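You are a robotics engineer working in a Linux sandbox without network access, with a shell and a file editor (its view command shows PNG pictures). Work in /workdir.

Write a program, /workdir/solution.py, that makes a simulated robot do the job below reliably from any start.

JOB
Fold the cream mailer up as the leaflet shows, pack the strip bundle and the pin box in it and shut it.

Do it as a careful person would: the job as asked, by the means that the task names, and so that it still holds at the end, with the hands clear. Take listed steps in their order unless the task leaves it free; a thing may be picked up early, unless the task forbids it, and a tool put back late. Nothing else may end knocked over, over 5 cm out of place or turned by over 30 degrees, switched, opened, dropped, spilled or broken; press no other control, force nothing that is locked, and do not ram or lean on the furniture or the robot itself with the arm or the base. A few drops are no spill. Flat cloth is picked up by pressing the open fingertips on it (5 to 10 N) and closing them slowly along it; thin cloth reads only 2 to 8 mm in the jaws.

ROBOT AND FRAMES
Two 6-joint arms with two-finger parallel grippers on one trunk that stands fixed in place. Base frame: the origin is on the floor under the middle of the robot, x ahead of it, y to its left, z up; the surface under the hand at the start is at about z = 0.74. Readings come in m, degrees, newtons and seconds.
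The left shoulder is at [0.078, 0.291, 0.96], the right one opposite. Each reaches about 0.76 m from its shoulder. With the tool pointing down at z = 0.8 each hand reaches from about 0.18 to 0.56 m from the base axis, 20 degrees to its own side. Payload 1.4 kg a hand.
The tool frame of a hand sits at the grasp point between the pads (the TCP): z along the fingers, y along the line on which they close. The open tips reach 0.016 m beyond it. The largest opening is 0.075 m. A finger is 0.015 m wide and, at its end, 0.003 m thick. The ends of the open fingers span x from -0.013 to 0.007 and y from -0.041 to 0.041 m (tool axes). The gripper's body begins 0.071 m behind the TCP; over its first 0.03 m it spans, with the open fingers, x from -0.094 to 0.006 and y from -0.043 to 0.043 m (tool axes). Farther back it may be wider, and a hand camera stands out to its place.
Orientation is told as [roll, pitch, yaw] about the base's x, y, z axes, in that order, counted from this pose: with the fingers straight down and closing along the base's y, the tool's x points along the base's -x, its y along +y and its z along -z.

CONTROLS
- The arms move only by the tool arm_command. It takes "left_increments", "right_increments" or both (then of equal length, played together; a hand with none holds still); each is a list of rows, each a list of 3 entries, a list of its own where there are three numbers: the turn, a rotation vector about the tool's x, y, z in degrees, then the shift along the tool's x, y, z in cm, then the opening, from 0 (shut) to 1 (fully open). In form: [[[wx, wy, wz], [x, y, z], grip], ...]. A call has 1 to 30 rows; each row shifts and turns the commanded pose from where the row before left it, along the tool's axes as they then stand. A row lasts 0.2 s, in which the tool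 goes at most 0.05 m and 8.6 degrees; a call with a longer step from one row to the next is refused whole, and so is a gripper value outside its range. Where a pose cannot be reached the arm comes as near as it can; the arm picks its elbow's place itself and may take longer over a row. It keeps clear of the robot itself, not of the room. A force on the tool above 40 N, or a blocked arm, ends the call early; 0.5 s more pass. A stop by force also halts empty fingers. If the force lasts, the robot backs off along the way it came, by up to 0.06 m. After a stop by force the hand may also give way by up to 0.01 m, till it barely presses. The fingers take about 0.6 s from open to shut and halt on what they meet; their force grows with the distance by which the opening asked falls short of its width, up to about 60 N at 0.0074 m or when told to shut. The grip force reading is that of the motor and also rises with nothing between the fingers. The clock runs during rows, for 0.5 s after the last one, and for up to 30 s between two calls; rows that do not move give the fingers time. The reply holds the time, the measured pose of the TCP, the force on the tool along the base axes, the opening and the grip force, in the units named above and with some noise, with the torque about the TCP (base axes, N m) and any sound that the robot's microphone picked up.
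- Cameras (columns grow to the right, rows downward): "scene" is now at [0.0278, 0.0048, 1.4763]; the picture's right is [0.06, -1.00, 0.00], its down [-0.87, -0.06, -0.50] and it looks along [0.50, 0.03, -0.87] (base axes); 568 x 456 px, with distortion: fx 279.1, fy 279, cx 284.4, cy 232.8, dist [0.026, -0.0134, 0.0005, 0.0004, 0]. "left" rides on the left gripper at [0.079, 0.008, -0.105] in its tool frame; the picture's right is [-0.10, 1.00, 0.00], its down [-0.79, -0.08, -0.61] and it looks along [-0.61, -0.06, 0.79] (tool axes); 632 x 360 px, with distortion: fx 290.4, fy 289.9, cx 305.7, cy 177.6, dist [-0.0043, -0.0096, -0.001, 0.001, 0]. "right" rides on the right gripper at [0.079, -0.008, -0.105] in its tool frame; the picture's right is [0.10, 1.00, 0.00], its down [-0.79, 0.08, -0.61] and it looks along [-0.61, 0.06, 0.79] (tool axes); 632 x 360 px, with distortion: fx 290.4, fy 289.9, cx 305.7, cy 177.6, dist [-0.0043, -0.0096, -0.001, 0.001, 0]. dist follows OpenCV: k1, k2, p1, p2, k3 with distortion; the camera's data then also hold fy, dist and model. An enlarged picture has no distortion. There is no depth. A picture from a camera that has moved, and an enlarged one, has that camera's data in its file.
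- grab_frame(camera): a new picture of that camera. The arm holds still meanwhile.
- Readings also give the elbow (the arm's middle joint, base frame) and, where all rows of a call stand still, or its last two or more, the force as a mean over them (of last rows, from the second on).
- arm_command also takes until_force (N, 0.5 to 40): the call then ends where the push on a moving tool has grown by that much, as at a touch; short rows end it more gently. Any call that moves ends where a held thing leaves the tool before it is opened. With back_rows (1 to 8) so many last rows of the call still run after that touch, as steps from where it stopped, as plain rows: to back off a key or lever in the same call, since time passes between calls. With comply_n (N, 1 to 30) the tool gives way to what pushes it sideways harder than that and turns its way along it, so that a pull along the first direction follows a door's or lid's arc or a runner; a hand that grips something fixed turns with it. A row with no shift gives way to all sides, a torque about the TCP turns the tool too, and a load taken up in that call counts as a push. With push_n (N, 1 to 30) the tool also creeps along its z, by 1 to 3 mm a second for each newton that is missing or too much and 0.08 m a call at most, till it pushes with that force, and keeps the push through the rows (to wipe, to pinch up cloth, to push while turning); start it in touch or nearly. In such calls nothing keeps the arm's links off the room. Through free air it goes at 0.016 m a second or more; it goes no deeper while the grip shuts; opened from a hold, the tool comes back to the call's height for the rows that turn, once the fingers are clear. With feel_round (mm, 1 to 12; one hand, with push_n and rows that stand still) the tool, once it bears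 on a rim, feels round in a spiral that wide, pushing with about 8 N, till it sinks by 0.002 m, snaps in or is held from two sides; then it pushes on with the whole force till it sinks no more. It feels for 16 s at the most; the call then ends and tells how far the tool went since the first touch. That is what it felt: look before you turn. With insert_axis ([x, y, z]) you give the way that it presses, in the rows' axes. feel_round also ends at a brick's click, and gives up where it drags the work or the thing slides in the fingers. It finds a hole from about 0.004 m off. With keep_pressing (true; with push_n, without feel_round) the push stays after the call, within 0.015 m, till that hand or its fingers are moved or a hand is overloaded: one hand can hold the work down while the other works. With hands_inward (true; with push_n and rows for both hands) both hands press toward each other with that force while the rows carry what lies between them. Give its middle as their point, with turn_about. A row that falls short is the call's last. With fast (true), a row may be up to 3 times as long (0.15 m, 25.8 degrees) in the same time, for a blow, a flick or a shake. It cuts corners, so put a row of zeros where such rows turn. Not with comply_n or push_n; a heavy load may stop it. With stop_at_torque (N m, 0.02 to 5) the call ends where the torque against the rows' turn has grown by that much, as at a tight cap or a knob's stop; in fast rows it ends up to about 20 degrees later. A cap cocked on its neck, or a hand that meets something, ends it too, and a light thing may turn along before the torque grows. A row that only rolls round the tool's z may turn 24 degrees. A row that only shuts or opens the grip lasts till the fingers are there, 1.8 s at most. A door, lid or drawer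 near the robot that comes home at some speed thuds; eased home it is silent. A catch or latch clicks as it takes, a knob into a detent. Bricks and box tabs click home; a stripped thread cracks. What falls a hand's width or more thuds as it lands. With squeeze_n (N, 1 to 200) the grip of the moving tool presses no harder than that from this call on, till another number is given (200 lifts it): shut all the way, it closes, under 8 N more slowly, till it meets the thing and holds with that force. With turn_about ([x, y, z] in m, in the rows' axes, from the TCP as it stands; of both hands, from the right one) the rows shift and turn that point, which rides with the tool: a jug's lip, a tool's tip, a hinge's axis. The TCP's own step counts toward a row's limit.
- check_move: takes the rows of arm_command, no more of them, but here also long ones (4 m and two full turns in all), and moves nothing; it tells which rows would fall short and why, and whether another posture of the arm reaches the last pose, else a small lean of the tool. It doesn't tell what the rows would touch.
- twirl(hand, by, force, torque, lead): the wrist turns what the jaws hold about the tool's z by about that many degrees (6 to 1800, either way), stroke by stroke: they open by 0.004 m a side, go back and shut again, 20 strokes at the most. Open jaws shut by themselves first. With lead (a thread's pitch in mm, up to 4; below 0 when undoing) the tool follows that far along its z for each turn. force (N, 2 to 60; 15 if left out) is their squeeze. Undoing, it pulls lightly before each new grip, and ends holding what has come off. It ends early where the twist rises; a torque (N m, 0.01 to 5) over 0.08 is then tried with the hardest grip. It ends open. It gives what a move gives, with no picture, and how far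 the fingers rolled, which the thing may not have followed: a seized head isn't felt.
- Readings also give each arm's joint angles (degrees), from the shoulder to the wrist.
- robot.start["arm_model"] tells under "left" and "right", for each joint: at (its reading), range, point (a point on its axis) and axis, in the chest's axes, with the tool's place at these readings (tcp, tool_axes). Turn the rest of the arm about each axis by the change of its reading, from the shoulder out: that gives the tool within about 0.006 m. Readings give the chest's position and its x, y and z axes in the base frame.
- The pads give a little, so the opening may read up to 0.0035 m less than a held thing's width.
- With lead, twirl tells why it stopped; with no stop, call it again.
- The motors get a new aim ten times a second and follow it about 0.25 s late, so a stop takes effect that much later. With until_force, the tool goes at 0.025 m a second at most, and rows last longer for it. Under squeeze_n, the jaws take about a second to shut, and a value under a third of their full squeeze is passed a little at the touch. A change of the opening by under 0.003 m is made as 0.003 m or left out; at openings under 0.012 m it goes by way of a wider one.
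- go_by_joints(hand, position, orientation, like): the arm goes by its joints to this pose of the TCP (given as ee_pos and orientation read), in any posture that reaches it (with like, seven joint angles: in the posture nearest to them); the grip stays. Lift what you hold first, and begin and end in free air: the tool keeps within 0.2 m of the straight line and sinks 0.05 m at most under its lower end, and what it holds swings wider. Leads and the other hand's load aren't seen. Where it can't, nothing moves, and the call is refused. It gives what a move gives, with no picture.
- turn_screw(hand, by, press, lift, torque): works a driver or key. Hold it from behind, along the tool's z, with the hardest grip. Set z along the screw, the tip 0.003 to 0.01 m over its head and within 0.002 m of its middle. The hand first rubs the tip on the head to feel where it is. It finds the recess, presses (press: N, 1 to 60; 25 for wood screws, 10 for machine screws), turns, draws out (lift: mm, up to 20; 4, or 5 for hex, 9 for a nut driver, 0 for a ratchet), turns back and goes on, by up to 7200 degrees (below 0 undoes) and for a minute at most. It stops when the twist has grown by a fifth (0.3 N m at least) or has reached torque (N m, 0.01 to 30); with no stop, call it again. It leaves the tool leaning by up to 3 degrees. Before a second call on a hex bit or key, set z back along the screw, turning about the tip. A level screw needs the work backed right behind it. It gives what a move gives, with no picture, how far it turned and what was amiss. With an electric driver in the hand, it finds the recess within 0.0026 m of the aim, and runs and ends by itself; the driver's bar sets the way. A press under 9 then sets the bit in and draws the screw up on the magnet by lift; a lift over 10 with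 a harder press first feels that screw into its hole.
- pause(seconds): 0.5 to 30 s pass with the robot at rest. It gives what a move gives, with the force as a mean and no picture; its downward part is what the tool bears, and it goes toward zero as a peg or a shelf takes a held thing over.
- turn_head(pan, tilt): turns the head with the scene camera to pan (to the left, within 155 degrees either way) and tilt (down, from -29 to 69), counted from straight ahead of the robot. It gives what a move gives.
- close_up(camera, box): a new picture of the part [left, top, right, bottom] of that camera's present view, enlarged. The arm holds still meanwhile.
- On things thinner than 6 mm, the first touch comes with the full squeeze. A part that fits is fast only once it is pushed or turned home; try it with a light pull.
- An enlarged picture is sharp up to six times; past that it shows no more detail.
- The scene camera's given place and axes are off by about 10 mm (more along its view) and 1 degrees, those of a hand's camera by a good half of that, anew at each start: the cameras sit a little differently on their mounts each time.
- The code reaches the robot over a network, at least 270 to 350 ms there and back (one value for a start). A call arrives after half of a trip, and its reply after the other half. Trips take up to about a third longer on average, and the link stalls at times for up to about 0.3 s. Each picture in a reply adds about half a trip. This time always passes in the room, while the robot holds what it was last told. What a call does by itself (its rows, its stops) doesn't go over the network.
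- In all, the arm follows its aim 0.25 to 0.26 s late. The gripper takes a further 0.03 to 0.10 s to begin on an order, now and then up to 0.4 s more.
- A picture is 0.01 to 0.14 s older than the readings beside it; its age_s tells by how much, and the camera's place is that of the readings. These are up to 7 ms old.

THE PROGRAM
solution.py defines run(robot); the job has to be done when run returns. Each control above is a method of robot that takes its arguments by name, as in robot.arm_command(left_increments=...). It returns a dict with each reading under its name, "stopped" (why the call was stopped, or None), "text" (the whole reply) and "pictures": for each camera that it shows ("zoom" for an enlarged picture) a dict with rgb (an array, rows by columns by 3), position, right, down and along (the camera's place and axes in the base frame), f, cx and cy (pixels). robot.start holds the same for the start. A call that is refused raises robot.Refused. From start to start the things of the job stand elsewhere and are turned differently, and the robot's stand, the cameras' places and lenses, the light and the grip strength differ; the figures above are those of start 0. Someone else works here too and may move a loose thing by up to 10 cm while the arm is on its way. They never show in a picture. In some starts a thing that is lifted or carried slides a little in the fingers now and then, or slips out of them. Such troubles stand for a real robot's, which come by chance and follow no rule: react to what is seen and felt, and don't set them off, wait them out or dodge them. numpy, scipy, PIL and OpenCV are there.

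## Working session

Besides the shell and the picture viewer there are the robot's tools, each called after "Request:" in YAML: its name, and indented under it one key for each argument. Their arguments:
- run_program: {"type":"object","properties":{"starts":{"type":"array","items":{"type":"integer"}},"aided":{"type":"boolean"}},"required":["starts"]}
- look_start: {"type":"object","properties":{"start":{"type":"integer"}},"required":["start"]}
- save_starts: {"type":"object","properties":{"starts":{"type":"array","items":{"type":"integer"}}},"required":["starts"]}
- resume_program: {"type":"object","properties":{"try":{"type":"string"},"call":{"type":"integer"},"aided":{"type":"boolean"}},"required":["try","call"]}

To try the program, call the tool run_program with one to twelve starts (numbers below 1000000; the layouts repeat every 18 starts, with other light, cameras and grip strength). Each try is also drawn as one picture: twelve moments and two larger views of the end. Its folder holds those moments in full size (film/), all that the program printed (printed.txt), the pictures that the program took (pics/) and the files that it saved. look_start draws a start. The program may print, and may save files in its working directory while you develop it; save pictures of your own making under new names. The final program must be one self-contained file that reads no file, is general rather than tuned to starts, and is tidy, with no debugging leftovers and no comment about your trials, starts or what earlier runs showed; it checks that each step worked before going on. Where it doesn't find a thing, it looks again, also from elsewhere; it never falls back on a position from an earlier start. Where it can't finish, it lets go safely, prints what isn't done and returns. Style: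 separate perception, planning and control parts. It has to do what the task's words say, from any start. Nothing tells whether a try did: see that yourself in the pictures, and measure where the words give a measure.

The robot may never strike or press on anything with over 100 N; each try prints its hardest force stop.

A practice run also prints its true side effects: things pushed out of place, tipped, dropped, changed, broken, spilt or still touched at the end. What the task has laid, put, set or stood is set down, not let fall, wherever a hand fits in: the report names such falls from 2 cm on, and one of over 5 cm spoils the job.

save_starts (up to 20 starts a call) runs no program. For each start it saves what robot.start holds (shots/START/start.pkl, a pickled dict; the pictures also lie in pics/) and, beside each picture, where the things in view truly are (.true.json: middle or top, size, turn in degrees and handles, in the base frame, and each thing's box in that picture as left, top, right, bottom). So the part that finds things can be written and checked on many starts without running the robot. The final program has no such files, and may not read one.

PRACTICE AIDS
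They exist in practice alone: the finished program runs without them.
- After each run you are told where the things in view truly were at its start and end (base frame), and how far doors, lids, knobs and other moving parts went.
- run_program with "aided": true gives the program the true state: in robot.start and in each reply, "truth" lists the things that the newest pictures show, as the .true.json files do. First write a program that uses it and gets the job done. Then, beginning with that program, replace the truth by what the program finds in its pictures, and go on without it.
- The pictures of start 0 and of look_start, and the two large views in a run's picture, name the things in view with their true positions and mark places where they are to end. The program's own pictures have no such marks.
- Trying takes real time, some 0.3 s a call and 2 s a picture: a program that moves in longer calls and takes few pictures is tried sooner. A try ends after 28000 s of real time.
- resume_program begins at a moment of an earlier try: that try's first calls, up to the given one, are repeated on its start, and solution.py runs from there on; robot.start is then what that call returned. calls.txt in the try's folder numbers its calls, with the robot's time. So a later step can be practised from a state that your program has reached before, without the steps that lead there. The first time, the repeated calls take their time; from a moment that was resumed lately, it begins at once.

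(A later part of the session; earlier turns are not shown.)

```bash
cd /workdir && cat src/d_plan.py src/d_steps.py
```

```text
# ================================================================ planning: stops and free ways
OPEN = 0.075
TABLE = 0.74
PLATFORM = (0.17, 0.86)     # the robot's own platform reaches so far ahead and so high

# One stop on a hand's way: tool pose, opening, and the force it is to exert at a point of the tool.
Stop = namedtuple('Stop', 'T width push at', defaults=(np.zeros(3), TIP))


def line(a, b, step=0.02, degrees=6.0, least=1):
    """The stops from one stop (left out) to another."""
    count = math.ceil(max(least, np.linalg.norm(b.T[:3, 3] - a.T[:3, 3]) / step, angle_between(a.T, b.T) / degrees))
    shares = np.arange(1, count + 1) / count
    return [Stop(between(a.T, b.T, s), a.width + s * (b.width - a.width), a.push + s * (b.push - a.push), b.at) for s in shares]


def through(stops, step=0.02, degrees=6.0):
    """The stops along straight lines through some stops, the first left out."""
    return [stop for a, b in zip(stops, stops[1:]) for stop in line(a, b, step, degrees)]


def moved(stop, by):
    return stop._replace(T=shifted(stop.T, by), push=np.zeros(3))


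def backed(stop, distance):
    """The stop drawn back along the fingers."""
    return moved(stop, -stop.T[:3, 2] * distance)


def placed(T, stops):
    """Stops given in a frame, in the base frame."""
    return [Stop(T @ stop.T, stop.width, T[:3, :3] @ stop.push, stop.at) for stop in stops]


def tool_axes(along, camera):
    """The tool's turn with the fingers along one direction and the camera's side toward another."""
    z = unit(along)
    x = unit(camera - z * (camera @ z))
    return np.c_[x, np.cross(z, x), z]


def tool_at(R, place, point=TIP):
    """The tool pose that puts a point of the tool at a place."""
    return pose(R, place - R @ point)


def hand_balls(width):
    """The gripper as balls (x, y, z, radius) in the tool frame."""
    half = width / 2 / MM
    rings = [(13, (-6, 3), 1.5, 4), (3, (-14, -6, 2), 2.5, 5), (-10, (-24, -12, 0), 4, 7), (-27, (-36, -19, -2), 8, 10),
             (-48, (-68, -47, -26, -6), 12, 14)]
    balls = [(x, side * (half + y), z, r) for z, xs, y, r in rings for x in xs for side in (1, -1)]
    balls += [(x, y * max(33, half + 10), -77, 19) for x in (-81, -56, -32, -7) for y in (-1, -0.33, 0.33, 1)]
    balls += [(-44, 0, z, 38) for z in (-115, -145, -175)] + [(85, 0, -115, 23), (52, 0, -123, 14), (22, 0, -123, 14)]
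    return np.array(balls) * MM


class Room:
    """What an arm has to keep clear of: points on things, the other arm's balls, the table and the platform."""

    def __init__(self, points, other):
        self.tree, self.other = cKDTree(points), other

    def gaps(self, arm, postures, width):
        balls = arm.balls(postures, width)
        centres, radii = balls[..., :3], balls[..., 3]
        free = np.minimum(self.tree.query(centres, distance_upper_bound=0.12)[0] - HALF, centres[..., 2] - TABLE)
        apart = (cdist(centres.reshape(-1, 3), self.other[:, :3]) - self.other[:, 3]).min(1).reshape(radii.shape)
        above = np.maximum(centres[..., 0] - PLATFORM[0], centres[..., 2] - PLATFORM[1])
        above[:, -4:] = 1
        return (np.minimum(np.minimum(free, apart - 0.005), above) - radii).min(1)

    def route(self, arm, goal, width):
        """Postures that lead to a goal posture with nothing touched on the way."""
        rng = np.random.default_rng(0)
        ends = [arm.wanted, goal]
        need = min(0.015, self.gaps(arm, np.array(ends), width).min() - 0.003)
        poses = []
        for T in arm.pose_at(np.array(ends)):
            upright = tool_axes(-Z, (arm.base - T[:3, 3]) * [1, 1, 0])
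            poses += [shifted(T, Z * h - T[:3, 2] * back) for h, back in ((0.04, 0), (0.1, 0), (0.18, 0), (0, 0.05), (0.06, 0.08))]
            poses += [pose(R, np.r_[T[:2, 3], z]) for R in (upright, between(T, pose(upright, Z), 0.5)[:3, :3]) for z in (0.93, 1.03)]
            poses += [twist(rng.normal(size=6) * spread(20, 60), T[:3, 3]) @ shifted(T, 0.1 * Z) for _ in range(15)]
        postures, spare = arm.solve(np.array(poses))
        postures = postures[spare > 3]
        nodes = np.vstack([ends, postures[self.gaps(arm, postures, width) > 0.015]]) if len(postures) else np.array(ends)
        tips = arm.pose_at(nodes)[:, :3, 3]
        steps = np.maximum(cdist(tips, tips) / 0.012, cdist(nodes, nodes, 'chebyshev') / 2.5)
        cost, clear = steps + 6, set()
        while True:
            lengths, before = shortest_path(cost, indices=0, return_predecessors=True)
            if np.isinf(lengths[1]):
                raise Trouble(f'no free way for the {arm.side} arm')
            way = [1]
            while way[0]:
                way.insert(0, before[way[0]])
            for a, b in set(zip(way, way[1:])) - clear:
                shares = np.linspace(0, 1, int(steps[a, b]) + 3)[:, None]
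                near_end = np.minimum(np.where(a == 0, shares, 9), np.where(b == 1, 1 - shares, 9))[:, 0] * steps[a, b]
                if np.all(self.gaps(arm, nodes[a] + shares * (nodes[b] - nodes[a]), width) > np.minimum(0.015, need + 0.002 * near_end)):
                    clear.add((a, b))
                else:
                    cost[a, b] = np.inf
            if set(zip(way, way[1:])) <= clear:
                return nodes[way[1:]]


# ================================================================ planning: the folds, in the mailer's frame
FRONT_CREASE, BACK_CREASE = mm(0, -56.5), mm(0, 56.5)


def fingertip(side, width):
    """The tip of one finger (side: +1 or -1 along the tool's y)."""
    return TIP + Y * side * (width / 2 + 0.001)


# Where a flat wall is pinched: the side of the floor it is on, x along its crease (mm), and how far its edge lies from the crease.
WALL_PINCHES = {'front': (-1, -35, 0.0585), 'back': (1, -109, 0.056)}


def wall_pinch(wall, tilt, width, force, asked):
    """One fingertip bears on the board just inside a wall's crease; the other stands beyond the wall's edge."""
    side, x, _ = WALL_PINCHES[wall]
    at = fingertip(-side, width)
    T = tool_at(turn(side * X, tilt) @ tool_axes(-Z, -X), mm(x, side * 50.5, 1.5), at)
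    return Stop(T, asked, -(0.2 * side * Y + Z) * force, at)


def front_fork(front, width=0.0, push=np.zeros(3)):
    """The jaws astride the front wall, which stands at an angle."""
    grip = tool_at(turn(Z, -24) @ tool_axes(Y, -X), mm(-50, -80))
    return Stop(swung(-X, front, FRONT_CREASE) @ grip, width, push)


def lid_fork(back, width=0.0, push=np.zeros(3), steeper=0.0, out=0.0):
    """The jaws astride the lid's left corner, with lid and back wall in line; or drawn out past its edge by some way."""
    R = turn(Z, 22) @ tool_axes(-Y, -X)
    grip = tool_at(turn(X, steeper) @ R, mm(-68, 205) + level(145) * out)
    return Stop(swung(X, back, BACK_CREASE) @ grip, width, push)


def lid_bend(back):
    """The grip on the lid while it folds the back wall; far over, it pushes near the crease so as not to bend the lid."""
    stop = lid_fork(back, push=-Z * np.interp(back, (80, 120, 135, 155), (2.5, 4, 4.5, 7)))
    near_crease = Mailer(np.eye(4), {'back': back}).at(-68, np.interp(back, (125, 150), (205, 140)), 0, 'back')
    return stop._replace(at=carried(inverse(stop.T), near_crease))


def mirrored(stops, side):
    """Stops laid out for the mailer's right side (+1), for either side."""
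    flip, swap = np.diag([side, 1, 1, 1.0]), np.diag([1, side, 1, 1.0])
    return [Stop(flip @ stop.T @ swap, stop.width, stop.push * [side, 1, 1], stop.at * [1, side, 1]) for stop in stops]


def from_side(tilt, lean, spin=0):
    """The tool's turn when it comes from the right (tilt) and from the front (lean); spin takes its camera from the front to the right."""
    return turn(Y, tilt) @ turn(X, lean) @ turn(Z, spin) @ tool_axes(-Z, -Y)


def surface(parts, step=0.002):
    """Points along all lines between the corners of convex parts."""
    return np.vstack([np.linspace(a, b, 2 + int(np.linalg.norm(b - a) / step)) for part in parts
                      for i, a in enumerate(part) for b in part[:i]])


FINGERS = surface([hand_parts(0.0)[k] for k in (0, 1, 4, 5)])


def bearing_on(box, panel, R, x, y, gap=0.0):
    """The shut hand, turned so, with its tip behind a point (mm) of a panel and just touching the panel's outer face."""
    F = box.frames()[panel]
    T = tool_at(R, carried(F, mm(x, y)))
    points = carried(inverse(F) @ T, FINGERS)
    depth = points[in_polygon(points[:, :2], SHAPE.outline[panel]), 2].max()
    return Stop(shifted(T, -F[:3, 2] * (depth + HALF + gap)), 0.0)


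# For each flap that is swept round: where it is pushed (mm on the blank) and how hard (N), and the tool's
# tilt, lean and spin with the flap at 0, 90 and 156 degrees. The left ones are given as their mirror images.
SWEEPS = {'ear_b': ((128, 73), 1.4, (40, 18, -40), (42, 26, -34), (45, 37, -35)),
          'ear_f': ((128, -80), 1.4, (31, 3, 20), (49, 18, -16), (43, 1, -46)),
          'wing+': ((121, 180), 2.6, (62, -3, 65), (73, 0, 58), (71, 38, 64)),
          'wing-': ((121, 192), 2.6, (21, 16, -90), (36, 18, -88), (58, 15, -107))}


def flap_sweep(angles, flap, side, start, end):
    """An ear or a wing pushed round from one angle to another: the way up to it, and the sweep."""
    point, force, *turns = SWEEPS.get(flap) or SWEEPS[sided(flap, side)]

    def stop(angle, gap=0.0):
        R = from_side(*(np.interp(angle, (0, 90, 156), values) for values in zip(*turns)))
        box = Mailer(np.eye(4), {**angles, flap + '+': angle})
        push = box.frames()[flap + '+'][:3, 2] * force * np.interp(angle - start, (0, 20, 150), (0, 0.7, 1))
        return bearing_on(box, flap + '+', R, *point, gap)._replace(push=push * (end > start))

    way = [backed(stop(start, 0.012), 0.04), stop(start, 0.012)]
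    return mirrored(way, side), mirrored([stop(a) for a in np.linspace(start, end, 2 + int(abs(end - start) / 7))], side)


def wing_push(back, gap=0.0):
    """The shut hand behind the right wing, to push the lid and the back wall upright."""
    return bearing_on(Mailer(np.eye(4), {'back': back}), 'wing+', from_side(85, 3, 25), 108, 160, gap)


# A side wall's way up and over: the leading fingertip's x, y and z (mm), the tool's tilt, the opening (mm), and the push along x and z (N).
SHOVEL = [(258, -62, 63, 45, 0, 0, 0), (205, -28, 10, 45, 0, 0, 0)]
SIDE_UP = [(196, -24, 30, 48, 0, -0.3, 1), (182, -18, 52, 52, 0, -0.7, 1.3), (164, -12, 74, 52, 0, -1, 1.2), (142, -12, 90, 50, 0, -1.3, 0.8),
           (120, -12, 99, 50, 0, -1.5, 0.4), (99, -12, 102, 50, 8, -1.5, 0)]
SIDE_OVER = [(80, -12, 99, 50, 28, -2, -0.5), (66, -12, 91, 48, 48, -2, -1.7), (56, -12, 80, 38, 53, -1.5, -2.7), (51, -12, 66, 26, 52, -0.5, -3.3),
             (50, -12, 52, 18, 50, 0.5, -3.5), (54, -12, 38, 11, 45, 0.5, -3.5), (63, -12, 26, 4, 35, 0, -3), (76, -12, 20, 0, 21, 0, -3)]


def side_stop(x, y, z, tilt, opening, push_x, push_z):
    width = opening * MM
    return Stop(tool_at(from_side(tilt, 25), mm(x, y, z), TIP + Y * width / 2), width, np.array([push_x, 0, push_z]))


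def side_pinch(width=0.0, push=np.zeros(3), height=20):
    """The jaws astride the right double wall."""
    return Stop(tool_at(from_side(0, 25), mm(90, -12, height)), width, push)


def standing(lid, tuck):
    """The mailer with its walls up, at the origin."""
    return Mailer(np.eye(4), {'back': 89, 'lid': lid, 'tuck': tuck})


def tuck_fork(side, lid, tuck, width=0.0, push=np.zeros(3)):
    """The jaws of the right (+1) or the left hand astride the tuck flap."""
    x, slant = (50, -55) if side > 0 else (-45, 20)
    return Stop(standing(lid, tuck).frames()['tuck'] @ tool_at(turn(Z, slant) @ tool_axes(-Y, X), mm(x, 255)), width, push)


# The way on which one fingertip on the tuck flap lowers the lid and turns the flap in:
# the lid's and the flap's fold, the tool's pitch, and the push toward the back and upward (N).
LID_DOWN = [(25, 62, 30, 0, -1), (45, 72, 35, 0.5, -1.5)]
TUCK_IN = [(49, 95, 42, 2.7, -1.7), (51, 120, 44, 4.5, -1.2), (60, 118, 44, 4.5, -1.4), (68, 114, 44, 4.2, -1.5)]
RIDGE = 0.046       # the opening with which the jaws span the edge between lid and tuck flap


def lid_tool(pitch):
    return turn(X, pitch) @ turn(Y, 48) @ tool_axes(-Z, X)


def tuck_push(lid, tuck, pitch, push_y, push_z):
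    at = fingertip(1, RIDGE) + X * 0.006
    return Stop(tool_at(lid_tool(pitch), standing(lid, tuck).at(0, 261, -2.5, 'tuck'), at), RIDGE, np.array([0, push_y, push_z]), at)


def lid_press(lid, pitch, width, force):
    """The rear fingertip on top of the lid."""
    at = fingertip(-1, width) + X * 0.006
    return Stop(tool_at(lid_tool(pitch), standing(lid, 90).at(0, 195, -2.5, 'lid'), at), width, -force * Z, at)


def backstop(gap=0.0, force=0.0):
    """The shut left hand behind the back wall."""
    R = turn(X, -8) @ turn(Y, -35) @ tool_axes(-Z, X)
    return bearing_on(standing(45, 60), 'back', R, -20, 92, gap)._replace(push=-force * Y)
```

```bash
cd /workdir && cat src/e_arm.py
```

```text
# ================================================================ control

JOINTS = [0, 1, 3, 4, 5, 6]                                # the readings that belong to real joints
GAIN = np.array([80.0, 80, 80, 10, 10, 10])                # N m per radian of lag
FRICTION = np.array([0.4, 0.85, 0.55, 0.65, 0.55, 0.5])    # degrees by which a joint trails its command
PLAY = np.array([0.155, 0, 0, 0, 0, 0])                    # degrees by which a link trails its motor


class Chain:
    """An arm's joints as the robot describes them."""

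    def __init__(self, model, chest):
        self.zero = np.array(model['at'])[JOINTS]
        self.limits = np.array(model['range'])[JOINTS]
        self.points = np.array(model['point'])[JOINTS] + chest
        self.axes = np.array([unit(model['axis'][j]) for j in JOINTS])
        U, _, V = np.linalg.svd(np.array(model['tool_axes']).T)
        self.tool = pose(U @ V, np.array(model['tcp']) + chest)
        tool, points, axes = self.place(np.array([0, 0, 90, 90, 90, 0.0]))
        wrist = np.r_[points[5, :2], points[4, 2]]
        forearm = points[3] - points[2]
        self.root = np.r_[points[0, :2], points[1, 2]]
        self.wrist = carried(inverse(tool), wrist)
        self.links = [points[1, 0] - points[0, 0], points[2, 2] - points[1, 2], np.linalg.norm(forearm), points[3, 2] - wrist[2]]
        self.crank = math.atan2(forearm[2], forearm[0])
        self.sense = np.sign([axes[0, 2], 1, 1, 1, axes[4, 0], axes[5, 2]])

    def place(self, q):
        """For one posture or an array of them: the tool pose, a point on each joint's axis, and the axes."""
        T, points, axes = np.broadcast_to(np.eye(4), q.shape[:-1] + (4, 4)), [], []
        for k, (point, axis) in enumerate(zip(self.points, self.axes)):
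            points.append(T[..., :3, :3] @ point + T[..., :3, 3])
            axes.append(T[..., :3, :3] @ axis)
            T = T @ swung(axis, q[..., k] - self.zero[k], point)
        return T @ self.tool, np.stack(points, -2), np.stack(axes, -2)

    def solve(self, T, offset):
        """Readings for tool poses (one or an array), and the degrees to spare: below 0 out of reach."""
        R = T[..., :3, :3]
        wrist = T[..., :3, 3] + R @ self.wrist - self.root
        yaw = np.arctan2(wrist[..., 1], wrist[..., 0])
        out = np.stack([np.cos(yaw), np.sin(yaw), 0 * yaw], -1)
        along, aside = np.sum(R[..., 2] * out, -1), np.sum(R[..., 2] * np.cross(Z, out), -1)
        pitch = np.arctan2(along, -R[..., 2, 2])
        normal = out * np.cos(pitch)[..., None] + Z * np.sin(pitch)[..., None]
        roll = np.arctan2(np.sum(R[..., 1] * normal, -1), -np.sum(R[..., 0] * normal, -1))
        r = np.hypot(wrist[..., 0], wrist[..., 1]) - self.links[0] - self.links[3] * np.sin(pitch)
        h = wrist[..., 2] + self.links[3] * np.cos(pitch)
        upper, fore, d = self.links[1], self.links[2], np.hypot(r, h)
        cosine = (d * d - upper ** 2 - fore ** 2) / (2 * upper * fore)
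        bend = np.arccos(np.clip(cosine, -1, 1))
        shoulder = np.arctan2(r, h) - np.arctan2(fore * np.sin(bend), upper + fore * np.cos(bend))
        elbow = bend + self.crank
        q = np.degrees(np.stack([yaw, shoulder, elbow, -pitch - shoulder - elbow, np.arcsin(np.clip(aside, -1, 1)), -roll], -1))
        q = q * self.sense + [0, 0, 0, 180, 90, 0] - offset
        spare = np.minimum(q - self.limits[:, 0], self.limits[:, 1] - q).min(-1)
        return q, np.minimum(spare, (upper + fore - d) / MM - 4)


class Link:
    """The robot, with its latest readings."""

    def __init__(self, robot):
        self.robot, self.reading = robot, robot.start

    def call(self, name, **arguments):
        reply = getattr(self.robot, name)(**arguments)
        if 'left_ee_pos' in reply:
            self.reading = reply
        return reply

    def drive(self, orders, **options):
        """Plays commanded postures and openings ({arm: (postures, openings)}, of equal length) in as few calls as may be."""
        goals = {arm: arm.chain.place(np.clip(postures, *arm.chain.limits.T))[0] for arm, (postures, _) in orders.items()}
        done, total = 0, len(next(iter(goals.values())))
        while done < total:
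            rows, sources = {arm: [] for arm in orders}, []
            for i in range(done, total):
                count = math.ceil(max(max(1, np.linalg.norm(goal[i, :3, 3] - arm.aim[:3, 3]) / 0.048,
                                          angle_between(arm.aim, goal[i]) / 8.3) for arm, goal in goals.items()))
                if len(sources) + count > 30:
                    break
                sources += [i] * count
                for arm, goal in goals.items():
                    arm.width = float(np.clip(orders[arm][1][i], 0, OPEN))
                    for T in [between(arm.aim, goal[i], (k + 1) / count) for k in range(count)]:
                        D, arm.aim = inverse(arm.aim) @ T, T
                        rows[arm].append([np.degrees(turn_vector(D[:3, :3])).tolist(), (100 * D[:3, 3]).tolist(), arm.width / OPEN])
            reply = self.call('arm_command', **{f'{arm.side}_increments': rows[arm] for arm in orders}, **options)
            stopped, done = reply['stopped'] or '', sources[-1] + 1
            shortfalls = re.findall(r'short by ([\d.]+) m and ([\d.]+) degrees', reply['text'])
            if 'left the tool' in stopped:
                row = re.search(r'row (\d+)', stopped)
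                done = sources[int(row.group(1)) - 1] if row else done - 1
                for arm in orders:
                    arm.aim, arm.adrift = arm.chain.place(arm.read('joint angles')[JOINTS])[0], True
            elif stopped or any(float(far) > 0.008 or float(turned) > 6 for far, turned in shortfalls):
                for arm in orders:
                    arm.take_up()
                    arm.adrift = True
                raise Trouble(f'the arm was stopped: {stopped or "out of reach"}')
            elif shortfalls:
                for arm in orders:
                    arm.adrift = True


class Arm:
    """One arm, moved in true coordinates: the errors of its readings, its friction and its give are allowed for."""

    def __init__(self, link, side):
        self.link, self.side = link, side
        start = link.reading
        self.chain = Chain(start['arm_model'][side], np.array(start['chest position']))
        self.base = self.chain.points[0] * [1, 1, 0]
        self.offset, self.stand, self.lead = np.zeros(6), np.eye(4), np.zeros(6)
        self.mount = inverse(self.pose()) @ View(start['pictures'][side]).told
        self.width = float(self.read('width'))
        self.adrift = False
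        self.take_up()

    def read(self, name):
        return np.array(self.link.reading[f'{self.side}_{name}'])

    def angles(self):
        return self.read('joint angles')[JOINTS] - PLAY * np.clip(self.lead / FRICTION, -1, 1)

    def pose_at(self, q):
        return self.stand @ self.chain.place(q + self.offset)[0]

    def pose(self):
        return self.pose_at(self.angles())

    def take_up(self):
        """Takes the present posture for what is wanted and commanded."""
        self.lead = np.zeros(6)
        self.wanted = self.angles()
        self.aim = self.chain.place(self.wanted)[0]
        self.last = Stop(self.pose(), self.width)

    def regain(self):
        """After a stop the commanded pose is known only roughly; in free air it is set outright."""
        roll, pitch, yaw = Rotation.from_matrix(self.aim[:3, :3] * [-1, 1, -1]).as_euler('xyz', degrees=True)
        self.link.call('go_by_joints', hand=self.side, position=self.aim[:3, 3].tolist(), orientation=[roll, pitch, yaw],
                       like=self.read('joint angles').tolist())
        self.adrift = False

    def solve(self, T):
        """The readings at which the tool truly has these poses, and the degrees to spare."""
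        return self.chain.solve(inverse(self.stand) @ T, self.offset)

    def give(self, q, push, at):
        """How far each joint has to be commanded past its place for the tool to exert a force."""
        T, points, axes = self.chain.place(q + self.offset)
        return np.degrees(np.cross(axes, carried(T, at) - points) @ push / GAIN)

    def balls(self, postures, width):
        """The hand and the arm in some postures as balls (x, y, z, radius); the hand's come first."""
        T, points, _ = self.chain.place(np.atleast_2d(postures) + self.offset)
        hand = hand_balls(width)
        limbs = [points[:, a] + s * (points[:, b] - points[:, a]) for a, b, count in ((4, 3, 2), (3, 2, 6), (2, 1, 4))
                 for s in np.arange(count) / count]
        centres = np.concatenate([hand[:, :3] @ T[:, :3, :3].transpose(0, 2, 1) + T[:, None, :3, 3], np.stack(limbs, 1)], 1)
        radii = np.r_[hand[:, 3], np.full(len(limbs), 0.045)]
        return np.dstack([carried(self.stand, centres), np.tile(radii, (len(T), 1))])

    def commands(self, postures, extras=0):
        """What to command for a run of postures: each is led by the joints' friction."""
        commands = []
        for q in postures:
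            self.lead = np.clip(self.lead + 4 * (q - self.wanted), -FRICTION, FRICTION)
            self.wanted = q
            commands.append(q + self.lead)
        return np.array(commands) + extras

    def orders(self, stops):
        """The commands and openings for some stops."""
        postures, spare = self.solve(np.array([stop.T for stop in stops]))
        if spare.min() < 0:
            raise Trouble(f'the {self.side} arm does not reach')
        gives = np.array([self.give(q, stop.push, stop.at) for q, stop in zip(postures, stops)])
        self.last = stops[-1]
        return self.commands(postures, gives), [stop.width for stop in stops]

    def follow(self, stops, **options):
        """Runs through stops, one to a row."""
        self.link.drive({self: self.orders(stops)}, **options)

    def swing(self, postures, width):
        """Goes through postures by the joints."""
        way = [self.wanted]
        for q in postures:
            a, far = way[-1], np.linalg.norm(self.pose_at(q)[:3, 3] - self.pose_at(way[-1])[:3, 3])
            count = math.ceil(max(1, far / 0.036, np.abs(q - a).max() / 7))
            way += [a + s * (q - a) for s in np.r_[np.arange(1, count), count - 0.3, count] / count]
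        self.last = Stop(self.pose_at(way[-1]), width)
        self.link.drive({self: (self.commands(way[1:]), [width] * len(way[1:]))})

    def settle(self, within=1.0 * MM):
        """Nudges the joints that friction has left short, till the fingertips are where they are wanted."""
        for _ in range(4):
            miss = untwist(self.pose_at(self.wanted), self.pose(), carried(self.pose(), TIP))
            if np.linalg.norm(miss[3:]) < within and np.linalg.norm(miss[:3]) < 15 * within:
                break
            short = self.wanted - self.angles()
            same_way = short * self.lead > 0
            nudged = np.where(same_way, self.lead + short, np.sign(short) * FRICTION * 0.9)
            self.lead = np.where(np.abs(short) > 0.12, nudged, self.lead)
            self.link.drive({self: ([self.wanted + self.lead], [self.width])})

    def calibrate(self, sightings):
        """Fits the joints' offsets and the arm's stand to pairs of readings and true camera poses."""
        def apply(x):
            self.offset, self.stand = 3 * x[:6], twist(x[6:] * spread((0.3, 0.3, 1), (12, 6, 4)), self.base + Z)

        def misfit(x):
            apply(x)
            misses = [untwist(T, self.pose_at(q) @ self.mount, carried(self.pose_at(q), TIP)) for q, T in sightings]
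            return np.r_[(np.array(misses) / spread(0.25, 0.8)).ravel(), x]

        apply(least_squares(misfit, np.zeros(12), loss='soft_l1', f_scale=3).x)

    def look(self):
        """A picture from the hand's camera, placed by the calibration, with the hand itself masked."""
        view = View(self.link.call('grab_frame', camera=self.side)['pictures'][self.side])
        view.q = self.angles()
        tool = self.pose()
        view.T = tool @ self.mount
        for part in hand_parts(float(self.read('width')))[:9]:
            view.hide(carried(tool, part))
        return view
```

```bash
cd /workdir && cat src/f_job.py
```

```text
# ================================================================ the job

# Where a hand looks from for its calibration: tilt aside, tilt outward, roll (degrees), distance (m).
CALIBRATION_LOOKS = [(0, 10, 0, 0.25), (35, 10, 70, 0.23), (30, 30, -60, 0.22), (-35, 10, -80, 0.23), (-30, 30, 60, 0.22), (0, 35, 0, 0.2)]


class Job:
    def __init__(self, robot):
        self.link = Link(robot)
        self.left, self.right = Arm(self.link, 'left'), Arm(self.link, 'right')
        self.box = None
        self.things = {}

    # ------------------------------------------------------------ moving and looking

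    def hand(self, side):
        return self.right if side > 0 else self.left

    def other(self, arm):
        return self.right if arm is self.left else self.left

    def picture(self, arm):
        """A hand camera's picture, with the other arm masked."""
        view, other = arm.look(), self.other(arm)
        view.hide_balls(other.balls(other.angles(), other.width)[0])
        return view

    def hold(self, seconds):
        self.link.call('pause', seconds=seconds)

    def room(self, arm):
        other = self.other(arm)
        return Room(np.vstack([self.box.cloud(), *self.things.values()]), other.balls(other.wanted, other.width)[0])

    def go(self, arm, stop):
        """Takes a hand to a stop (base frame) by a free way."""
        q, spare = arm.solve(stop.T)
        if spare < 0:
            raise Trouble(f'the {arm.side} arm does not reach')
        way = self.room(arm).route(arm, q, max(stop.width, arm.width))
        arm.swing(way, stop.width)
        if arm.adrift:
            arm.regain()

    def approach(self, arm, stop):
        """Takes a hand to a stop given in the mailer's frame."""
        self.go(arm, placed(self.box.T, [stop])[0])

    def play(self, arm, stops, **options):
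        """Runs through stops given in the mailer's frame; a single one is gone to in a straight line."""
        stops = placed(self.box.T, stops)
        arm.follow(line(arm.last, stops[0], 0.008, 4) + stops[1:], **options)

    def together(self, ways):
        """Takes both hands through their stops ({arm: stops}, equally many, in the base frame) in step."""
        rows = {arm: [] for arm in ways}
        for legs in zip(*[zip([arm.last] + stops, stops) for arm, stops in ways.items()]):
            count = max(len(line(a, b, 0.012, 4)) for a, b in legs)
            for arm, (a, b) in zip(ways, legs):
                rows[arm] += line(a, b, least=count)
        self.link.drive({arm: arm.orders(stops) for arm, stops in rows.items()})

    def look(self, arm, ranges=None, doubt=(1, 3)):
        """Brings the mailer's place, and the creases with a range of angles given, up to date from a hand's camera."""
        views, ranges = [self.picture(arm)], ranges or {}
        box_spread = spread((0.2, 0.2, doubt[0]), (doubt[1], doubt[1], 1))
        rough = fit_mailer(self.box, views, box_spread, {name: (high - low) / 2 for name, (low, high) in ranges.items()})
        self.box = fit_mailer(search_folds(rough, views, ranges), views, box_spread, dict.fromkeys(ranges, 2), (4, 3, 2, 2))
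        return views[0]

    def calibrate(self, arm, target):
        """Learns an arm's errors from its camera's pictures of the mailer."""
        rng, sightings = np.random.default_rng(1), []
        out = unit((target - arm.base) * [1, 1, 0])
        across = np.cross(Z, out)
        for aside, outward, roll, distance in CALIBRATION_LOOKS:
            room = self.room(arm)
            for share, farther in ((1, 0), (0.8, 0), (1, 0.05), (0.6, 0), (0.8, 0.1), (0.4, 0.05), (0.6, 0.15)):
                R = turn(out, aside * share) @ turn(across, -outward * share - 100 * farther) @ turn(Z, roll * share) @ tool_axes(-Z, -out)
                T = tool_at(R, target - R @ arm.mount[:3, 2] * (distance + farther), arm.mount[:3, 3])
                T[2, 3] = max(T[2, 3], TABLE + 0.08)
                q, spare = arm.solve(T)
                if spare > 6 and room.gaps(arm, q, OPEN)[0] > 0.03:
                    break
            else:
                continue
            self.go(arm, Stop(T, OPEN))
            if not sightings:
                picture = self.link.call('grab_frame', camera=arm.side)['pictures'][arm.side]
                mount = fit_mount(View(picture), arm.mount, float(arm.read('width')))
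                arm.mount = arm.mount if mount is None else mount
            view = self.picture(arm)
            told, rough = view.T.copy(), len(sightings) < 2
            view.spread = spread(4, 15) if rough else spread(1.5, 6)
            for attempt in range(8):
                view.T = twist(rng.normal(size=6) * spread(2.5, 4) * (attempt > 0), told[:3, 3]) @ told
                fit = fit_mailer(self.box, [view], np.full(6, 1e-6), {}, (40, 30, 20, 14, 10, 6, 4, 3, 2, 2)[0 if rough else 2:])
                matched, sought = fit.support[0]
                if matched > max(30, 0.7 * sought):
                    sightings.append((view.q, view.T))
                    arm.calibrate(sightings)
                    break
        if len(sightings) < 3:
            raise Trouble(f'the {arm.side} camera does not make out the mailer')

    # ------------------------------------------------------------ front and back walls

    def raise_wall(self, wall, enough):
        """Pinches a wall between its edge and the floor and swings it up, till it stays up far enough."""
        arm, span = self.left, WALL_PINCHES[wall][2] + 0.005
        wide = span + (0.008 if wall == 'front' else 0.0055)
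        for _ in range(7):
            self.approach(arm, moved(wall_pinch(wall, -3 if wall == 'front' else max(-3, self.box.angles[wall] - 10), wide, 0, wide), Z * 0.055))
            self.look(arm, {wall: (0, 70)})
            rest = self.box.angles[wall]
            if rest > enough:
                return
            start = -3 if wall == 'front' else max(-3, rest - 10)
            top, width = min(58, 88 - rest + start), span * math.cos(math.radians(rest - start))
            pinch = lambda tilt, force, opening, asked=None: wall_pinch(wall, tilt, opening, force, asked or opening)
            self.play(arm, [moved(pinch(start, 0, wide), Z * h) for h in (0.045, 0.035, 0.025, 0.017, 0.01, 0.005)] + [pinch(start, force, wide) for force in (0, 7, 14, 20, 20)])
            self.play(arm, [pinch(start, 20, w, width - 0.012) for w in np.linspace(wide - 0.002, width, 5)], squeeze_n=14)
            self.play(arm, [pinch(tilt, 20, width, width - 0.012) for tilt in np.linspace(start, top, 20)])
            self.hold(3)
            self.box.angles[wall] = rest = springs_back_to(top + rest - start)
            end = -3 if wall == 'front' else rest - 10
            back = [pinch(top + s * (end - top), 15, width + s * (wide - width)) for s in np.linspace(0, 1, 9)]
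            self.play(arm, back + through([moved(back[-1], Z * 0.002), backed(back[-1], 0.05)]), squeeze_n=200)
        raise Trouble(f'the {wall} wall does not come up')

    def take_lid(self):
        """Grips the raised lid."""
        arm, rest = self.left, self.box.angles['back']
        start = max(rest, 48)
        astride = lambda out: moved(lid_fork(rest, 0.055, steeper=start - rest, out=out), -Z * 0.0004 * (start - rest))
        self.approach(arm, astride(0.055))
        self.look(arm, {'back': (rest - 8, rest + 8)})
        rest = self.box.angles['back']
        self.play(arm, through([astride(0.055), astride(0)], 0.012))
        self.play(arm, through([astride(0), lid_fork(start)], 0.008) + [lid_fork(start)] * 3)
        self.box.angles['back'] = start

    def fold_back(self):
        """Folds the back wall far past square by the lid, so that it stays square, and lets go."""
        arm = self.left
        self.play(arm, [lid_bend(back) for back in np.r_[np.arange(self.box.angles['back'], 140, 3.5), np.linspace(140, 156, 10)]])
        self.hold(7)
        self.play(arm, [lid_fork(back, push=-2 * Z) for back in np.linspace(150, 90, 16)] + [lid_fork(90, w) for w in (0.01, 0.03, 0.055, 0.055)])
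        self.play(arm, through([lid_fork(90, 0.055), lid_fork(90, 0.055, out=0.06)], 0.012))
        self.box.angles.update({'back': 87, 'ear_b+': -10, 'ear_b-': -10})

    def take_front(self, arm):
        """Grips the raised front wall and stands it upright."""
        self.approach(arm, backed(front_fork(self.box.angles['front'], 0.03), 0.07))
        self.look(arm, {'front': (35, 95)})
        rest = self.box.angles['front']
        self.play(arm, through([backed(front_fork(rest, 0.03), 0.06), front_fork(rest, 0.03)], 0.01) + [front_fork(rest, w) for w in (0.02, 0.01, 0, 0, 0)])
        self.play(arm, [front_fork(angle, push=-4 * Z) for angle in np.linspace(rest, 90, 8)])
        self.box.angles['front'] = 90

    def carry(self, arm, T):
        """Slides the mailer, which a hand holds, to a new place."""
        held = inverse(self.box.T) @ arm.last.T
        count = math.ceil(max(2, np.linalg.norm(T[:3, 3] - self.box.T[:3, 3]) / 0.012, angle_between(T, self.box.T) / 4))
        arm.follow([Stop(between(self.box.T, T, s) @ held, arm.width) for s in np.linspace(0, 1, count + 1)])
        self.box.T = T.copy()

    def leave_front(self, arm, rest):
        self.play(arm, [front_fork(angle) for angle in np.linspace(90, rest, 6)] + [front_fork(rest, w) for w in (0.01, 0.02, 0.03, 0.03)]
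                  + line(front_fork(rest, 0.03), backed(front_fork(rest, 0.03), 0.06)))
        self.box.angles['front'] = rest


    # ------------------------------------------------------------ ears and side walls

    def press(self, arm, force):
        """The hand that holds the mailer presses it on the table."""
        arm.follow(line(arm.last, arm.last._replace(push=-force * Z), least=3))

    def fold_flap(self, side, flap, enough):
        """Pushes an ear or a wing well past square, till it stays in far enough."""
        arm, name, top = self.hand(side), sided(flap, side), 158
        parent = PANELS[name][0]
        sweep = lambda start, end: flap_sweep(self.box.angles, flap, side, start, end)
        self.approach(arm, sweep(self.box.angles[name], top)[0][0])
        for _ in range(3):
            self.look(arm, {name: (-30, 115), parent: (self.box.angles[parent] - 8, self.box.angles[parent] + 5)})
            if self.box.angles[name] > enough:
                return
            way, stops = sweep(self.box.angles[name], top)
            self.play(arm, through(way, 0.012) + stops)
            self.hold(5)
            self.box.angles[name] = rest = springs_back_to(top - 6)
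            self.play(arm, sweep(top, rest - 10)[1] + through(sweep(rest - 10, top)[0][::-1], 0.012))
            top += 6
        raise Trouble(f'the flap {name} does not stay in')

    def stand_back(self, side):
        """Pushes the back wall upright again."""
        arm, rest = self.hand(side), self.box.angles['back']
        way = [backed(wing_push(rest, 0.012), 0.04), wing_push(rest, 0.012)]
        self.approach(arm, mirrored(way, side)[0])
        self.play(arm, mirrored(through(way) + [wing_push(back) for back in np.linspace(rest, 95, 10)] + [wing_push(95)] * 3
                                + through([wing_push(95), wing_push(80), backed(wing_push(80), 0.05)], 0.01), side))
        self.box.angles['back'] = 86

    def roll_side(self, side):
        """Raises a side flap, rolls it over the ears and seats its tabs; the hand ends holding the double wall."""
        arm, holder = self.hand(side), self.hand(-side)
        course = lambda rows: mirrored([side_stop(*row) for row in rows], side)
        pinch = lambda width, force: mirrored([side_pinch(width, -force * Z)], side)[0]
        held = inverse(self.box.T) @ holder.last.T
        tipped = lambda angle: Stop(swung(-side * Y, angle, mm(-93 * side, 0)) @ held, 0.0)
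        self.approach(arm, course(SHOVEL)[0])
        self.play(holder, [tipped(angle) for angle in (0, 0, 2, 4, 6, 8)])
        self.play(arm, through(course(SHOVEL), 0.01))
        self.together({arm: placed(self.box.T, course(SIDE_UP[:2])), holder: placed(self.box.T, [tipped(6), tipped(0)])})
        self.press(holder, 8)
        self.play(arm, through(course(SIDE_UP[1:] + SIDE_OVER), 0.008, 4))
        self.play(arm, [pinch(width, 3) for width in (0.015, 0.008, 0, 0, 0)] + [pinch(0, force) for force in (6, 9, 12, 12)])
        self.play(arm, [pinch(0, 12)] * 8, squeeze_n=4)
        self.play(arm, [pinch(0, 3)] * 3, squeeze_n=200)
        self.box.angles.update({sided(name, side): angle for name, angle in ROLLED.items()})

    def take_side(self, side):
        """Grips a finished side wall."""
        arm, pinch = self.hand(side), lambda width: mirrored([side_pinch(width, height=30)], side)[0]
        self.approach(arm, backed(pinch(0.035), 0.06))
        self.look(arm)
        self.play(arm, through([backed(pinch(0.035), 0.06), pinch(0.035)], 0.01) + [pinch(width) for width in (0.025, 0.015, 0, 0, 0)])

    def let_go(self, arm, way=0.065):
        """Opens a hand and draws it back along its fingers."""
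        opened = [Stop(arm.last.T, width) for width in (arm.width, 0.012, 0.022, 0.03, 0.03)]
        arm.follow(opened + line(opened[-1], backed(opened[-1], way)))

    # ------------------------------------------------------------ the lid

    def take_tuck(self, side):
        arm = self.hand(side)
        fork = lambda width: tuck_fork(side, self.box.angles['lid'], self.box.angles['tuck'], width)
        self.approach(arm, backed(fork(0.04), 0.045))
        self.look(arm, {name: (self.box.angles[name] - 10, self.box.angles[name] + 10) for name in ('lid', 'tuck')})
        self.play(arm, through([backed(fork(0.04), 0.045), fork(0.04)], 0.01) + [fork(width) for width in (0.03, 0.02, 0.01, 0, 0, 0)])

    def crease_tuck(self):
        """The right hand folds the tuck flap past square and lets it come back, still holding it."""
        bent = lambda tuck: tuck_fork(1, np.interp(tuck, (50, 105), (0, -13)), tuck, push=0.018 * tuck * Y)
        self.play(self.right, [bent(tuck) for tuck in np.linspace(self.box.angles['tuck'], 105, 24)])
        self.hold(4)
        self.play(self.right, [tuck_fork(1, lid, tuck) for lid, tuck in np.linspace((-10, 100), (0, 48), 12)])
        self.box.angles.update(lid=0, tuck=48)

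    def shut_lid(self):
        """Lowers the lid, turns the tuck flap in behind the front wall and presses the lid home."""
        pusher, stopper = self.right, self.left
        first = lambda: tuck_push(self.box.angles['lid'], self.box.angles['tuck'], 28, 0, 0)
        self.approach(pusher, moved(first(), 0.03 * Z))
        self.look(pusher, {name: (self.box.angles[name] - 10, self.box.angles[name] + 10) for name in ('lid', 'tuck')})
        self.play(pusher, through([moved(first(), 0.03 * Z), first()] + [tuck_push(*row) for row in LID_DOWN], 0.008))
        self.box.angles.update(lid=LID_DOWN[-1][0], tuck=LID_DOWN[-1][1])
        self.approach(stopper, backed(backstop(0.02), 0.03))
        self.play(stopper, through([backed(backstop(0.02), 0.03), backstop(0.015), backstop()], 0.008))
        self.together({pusher: placed(self.box.T, [tuck_push(*row) for row in TUCK_IN]),
                       stopper: placed(self.box.T, [backstop(0, row[3]) for row in TUCK_IN])})
        self.together({pusher: placed(self.box.T, [lid_press(68, 38, 0.04, 1.5), lid_press(70, 10, 0.046, 2), lid_press(80, 5, 0.062, 3), lid_press(91, 0, 0.062, 5)]),
                       stopper: placed(self.box.T, [backstop(0, 2), backstop(), backstop(), backstop(0.005)])})
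        self.hold(6)
        self.play(pusher, through([lid_press(90, 0, 0.062, 0), backed(lid_press(90, 0, 0.062, 0), 0.07)]))
        self.play(stopper, through([backstop(0.005), backed(backstop(0.02), 0.07)]))
        self.box.angles.update(lid=90, tuck=90)
```

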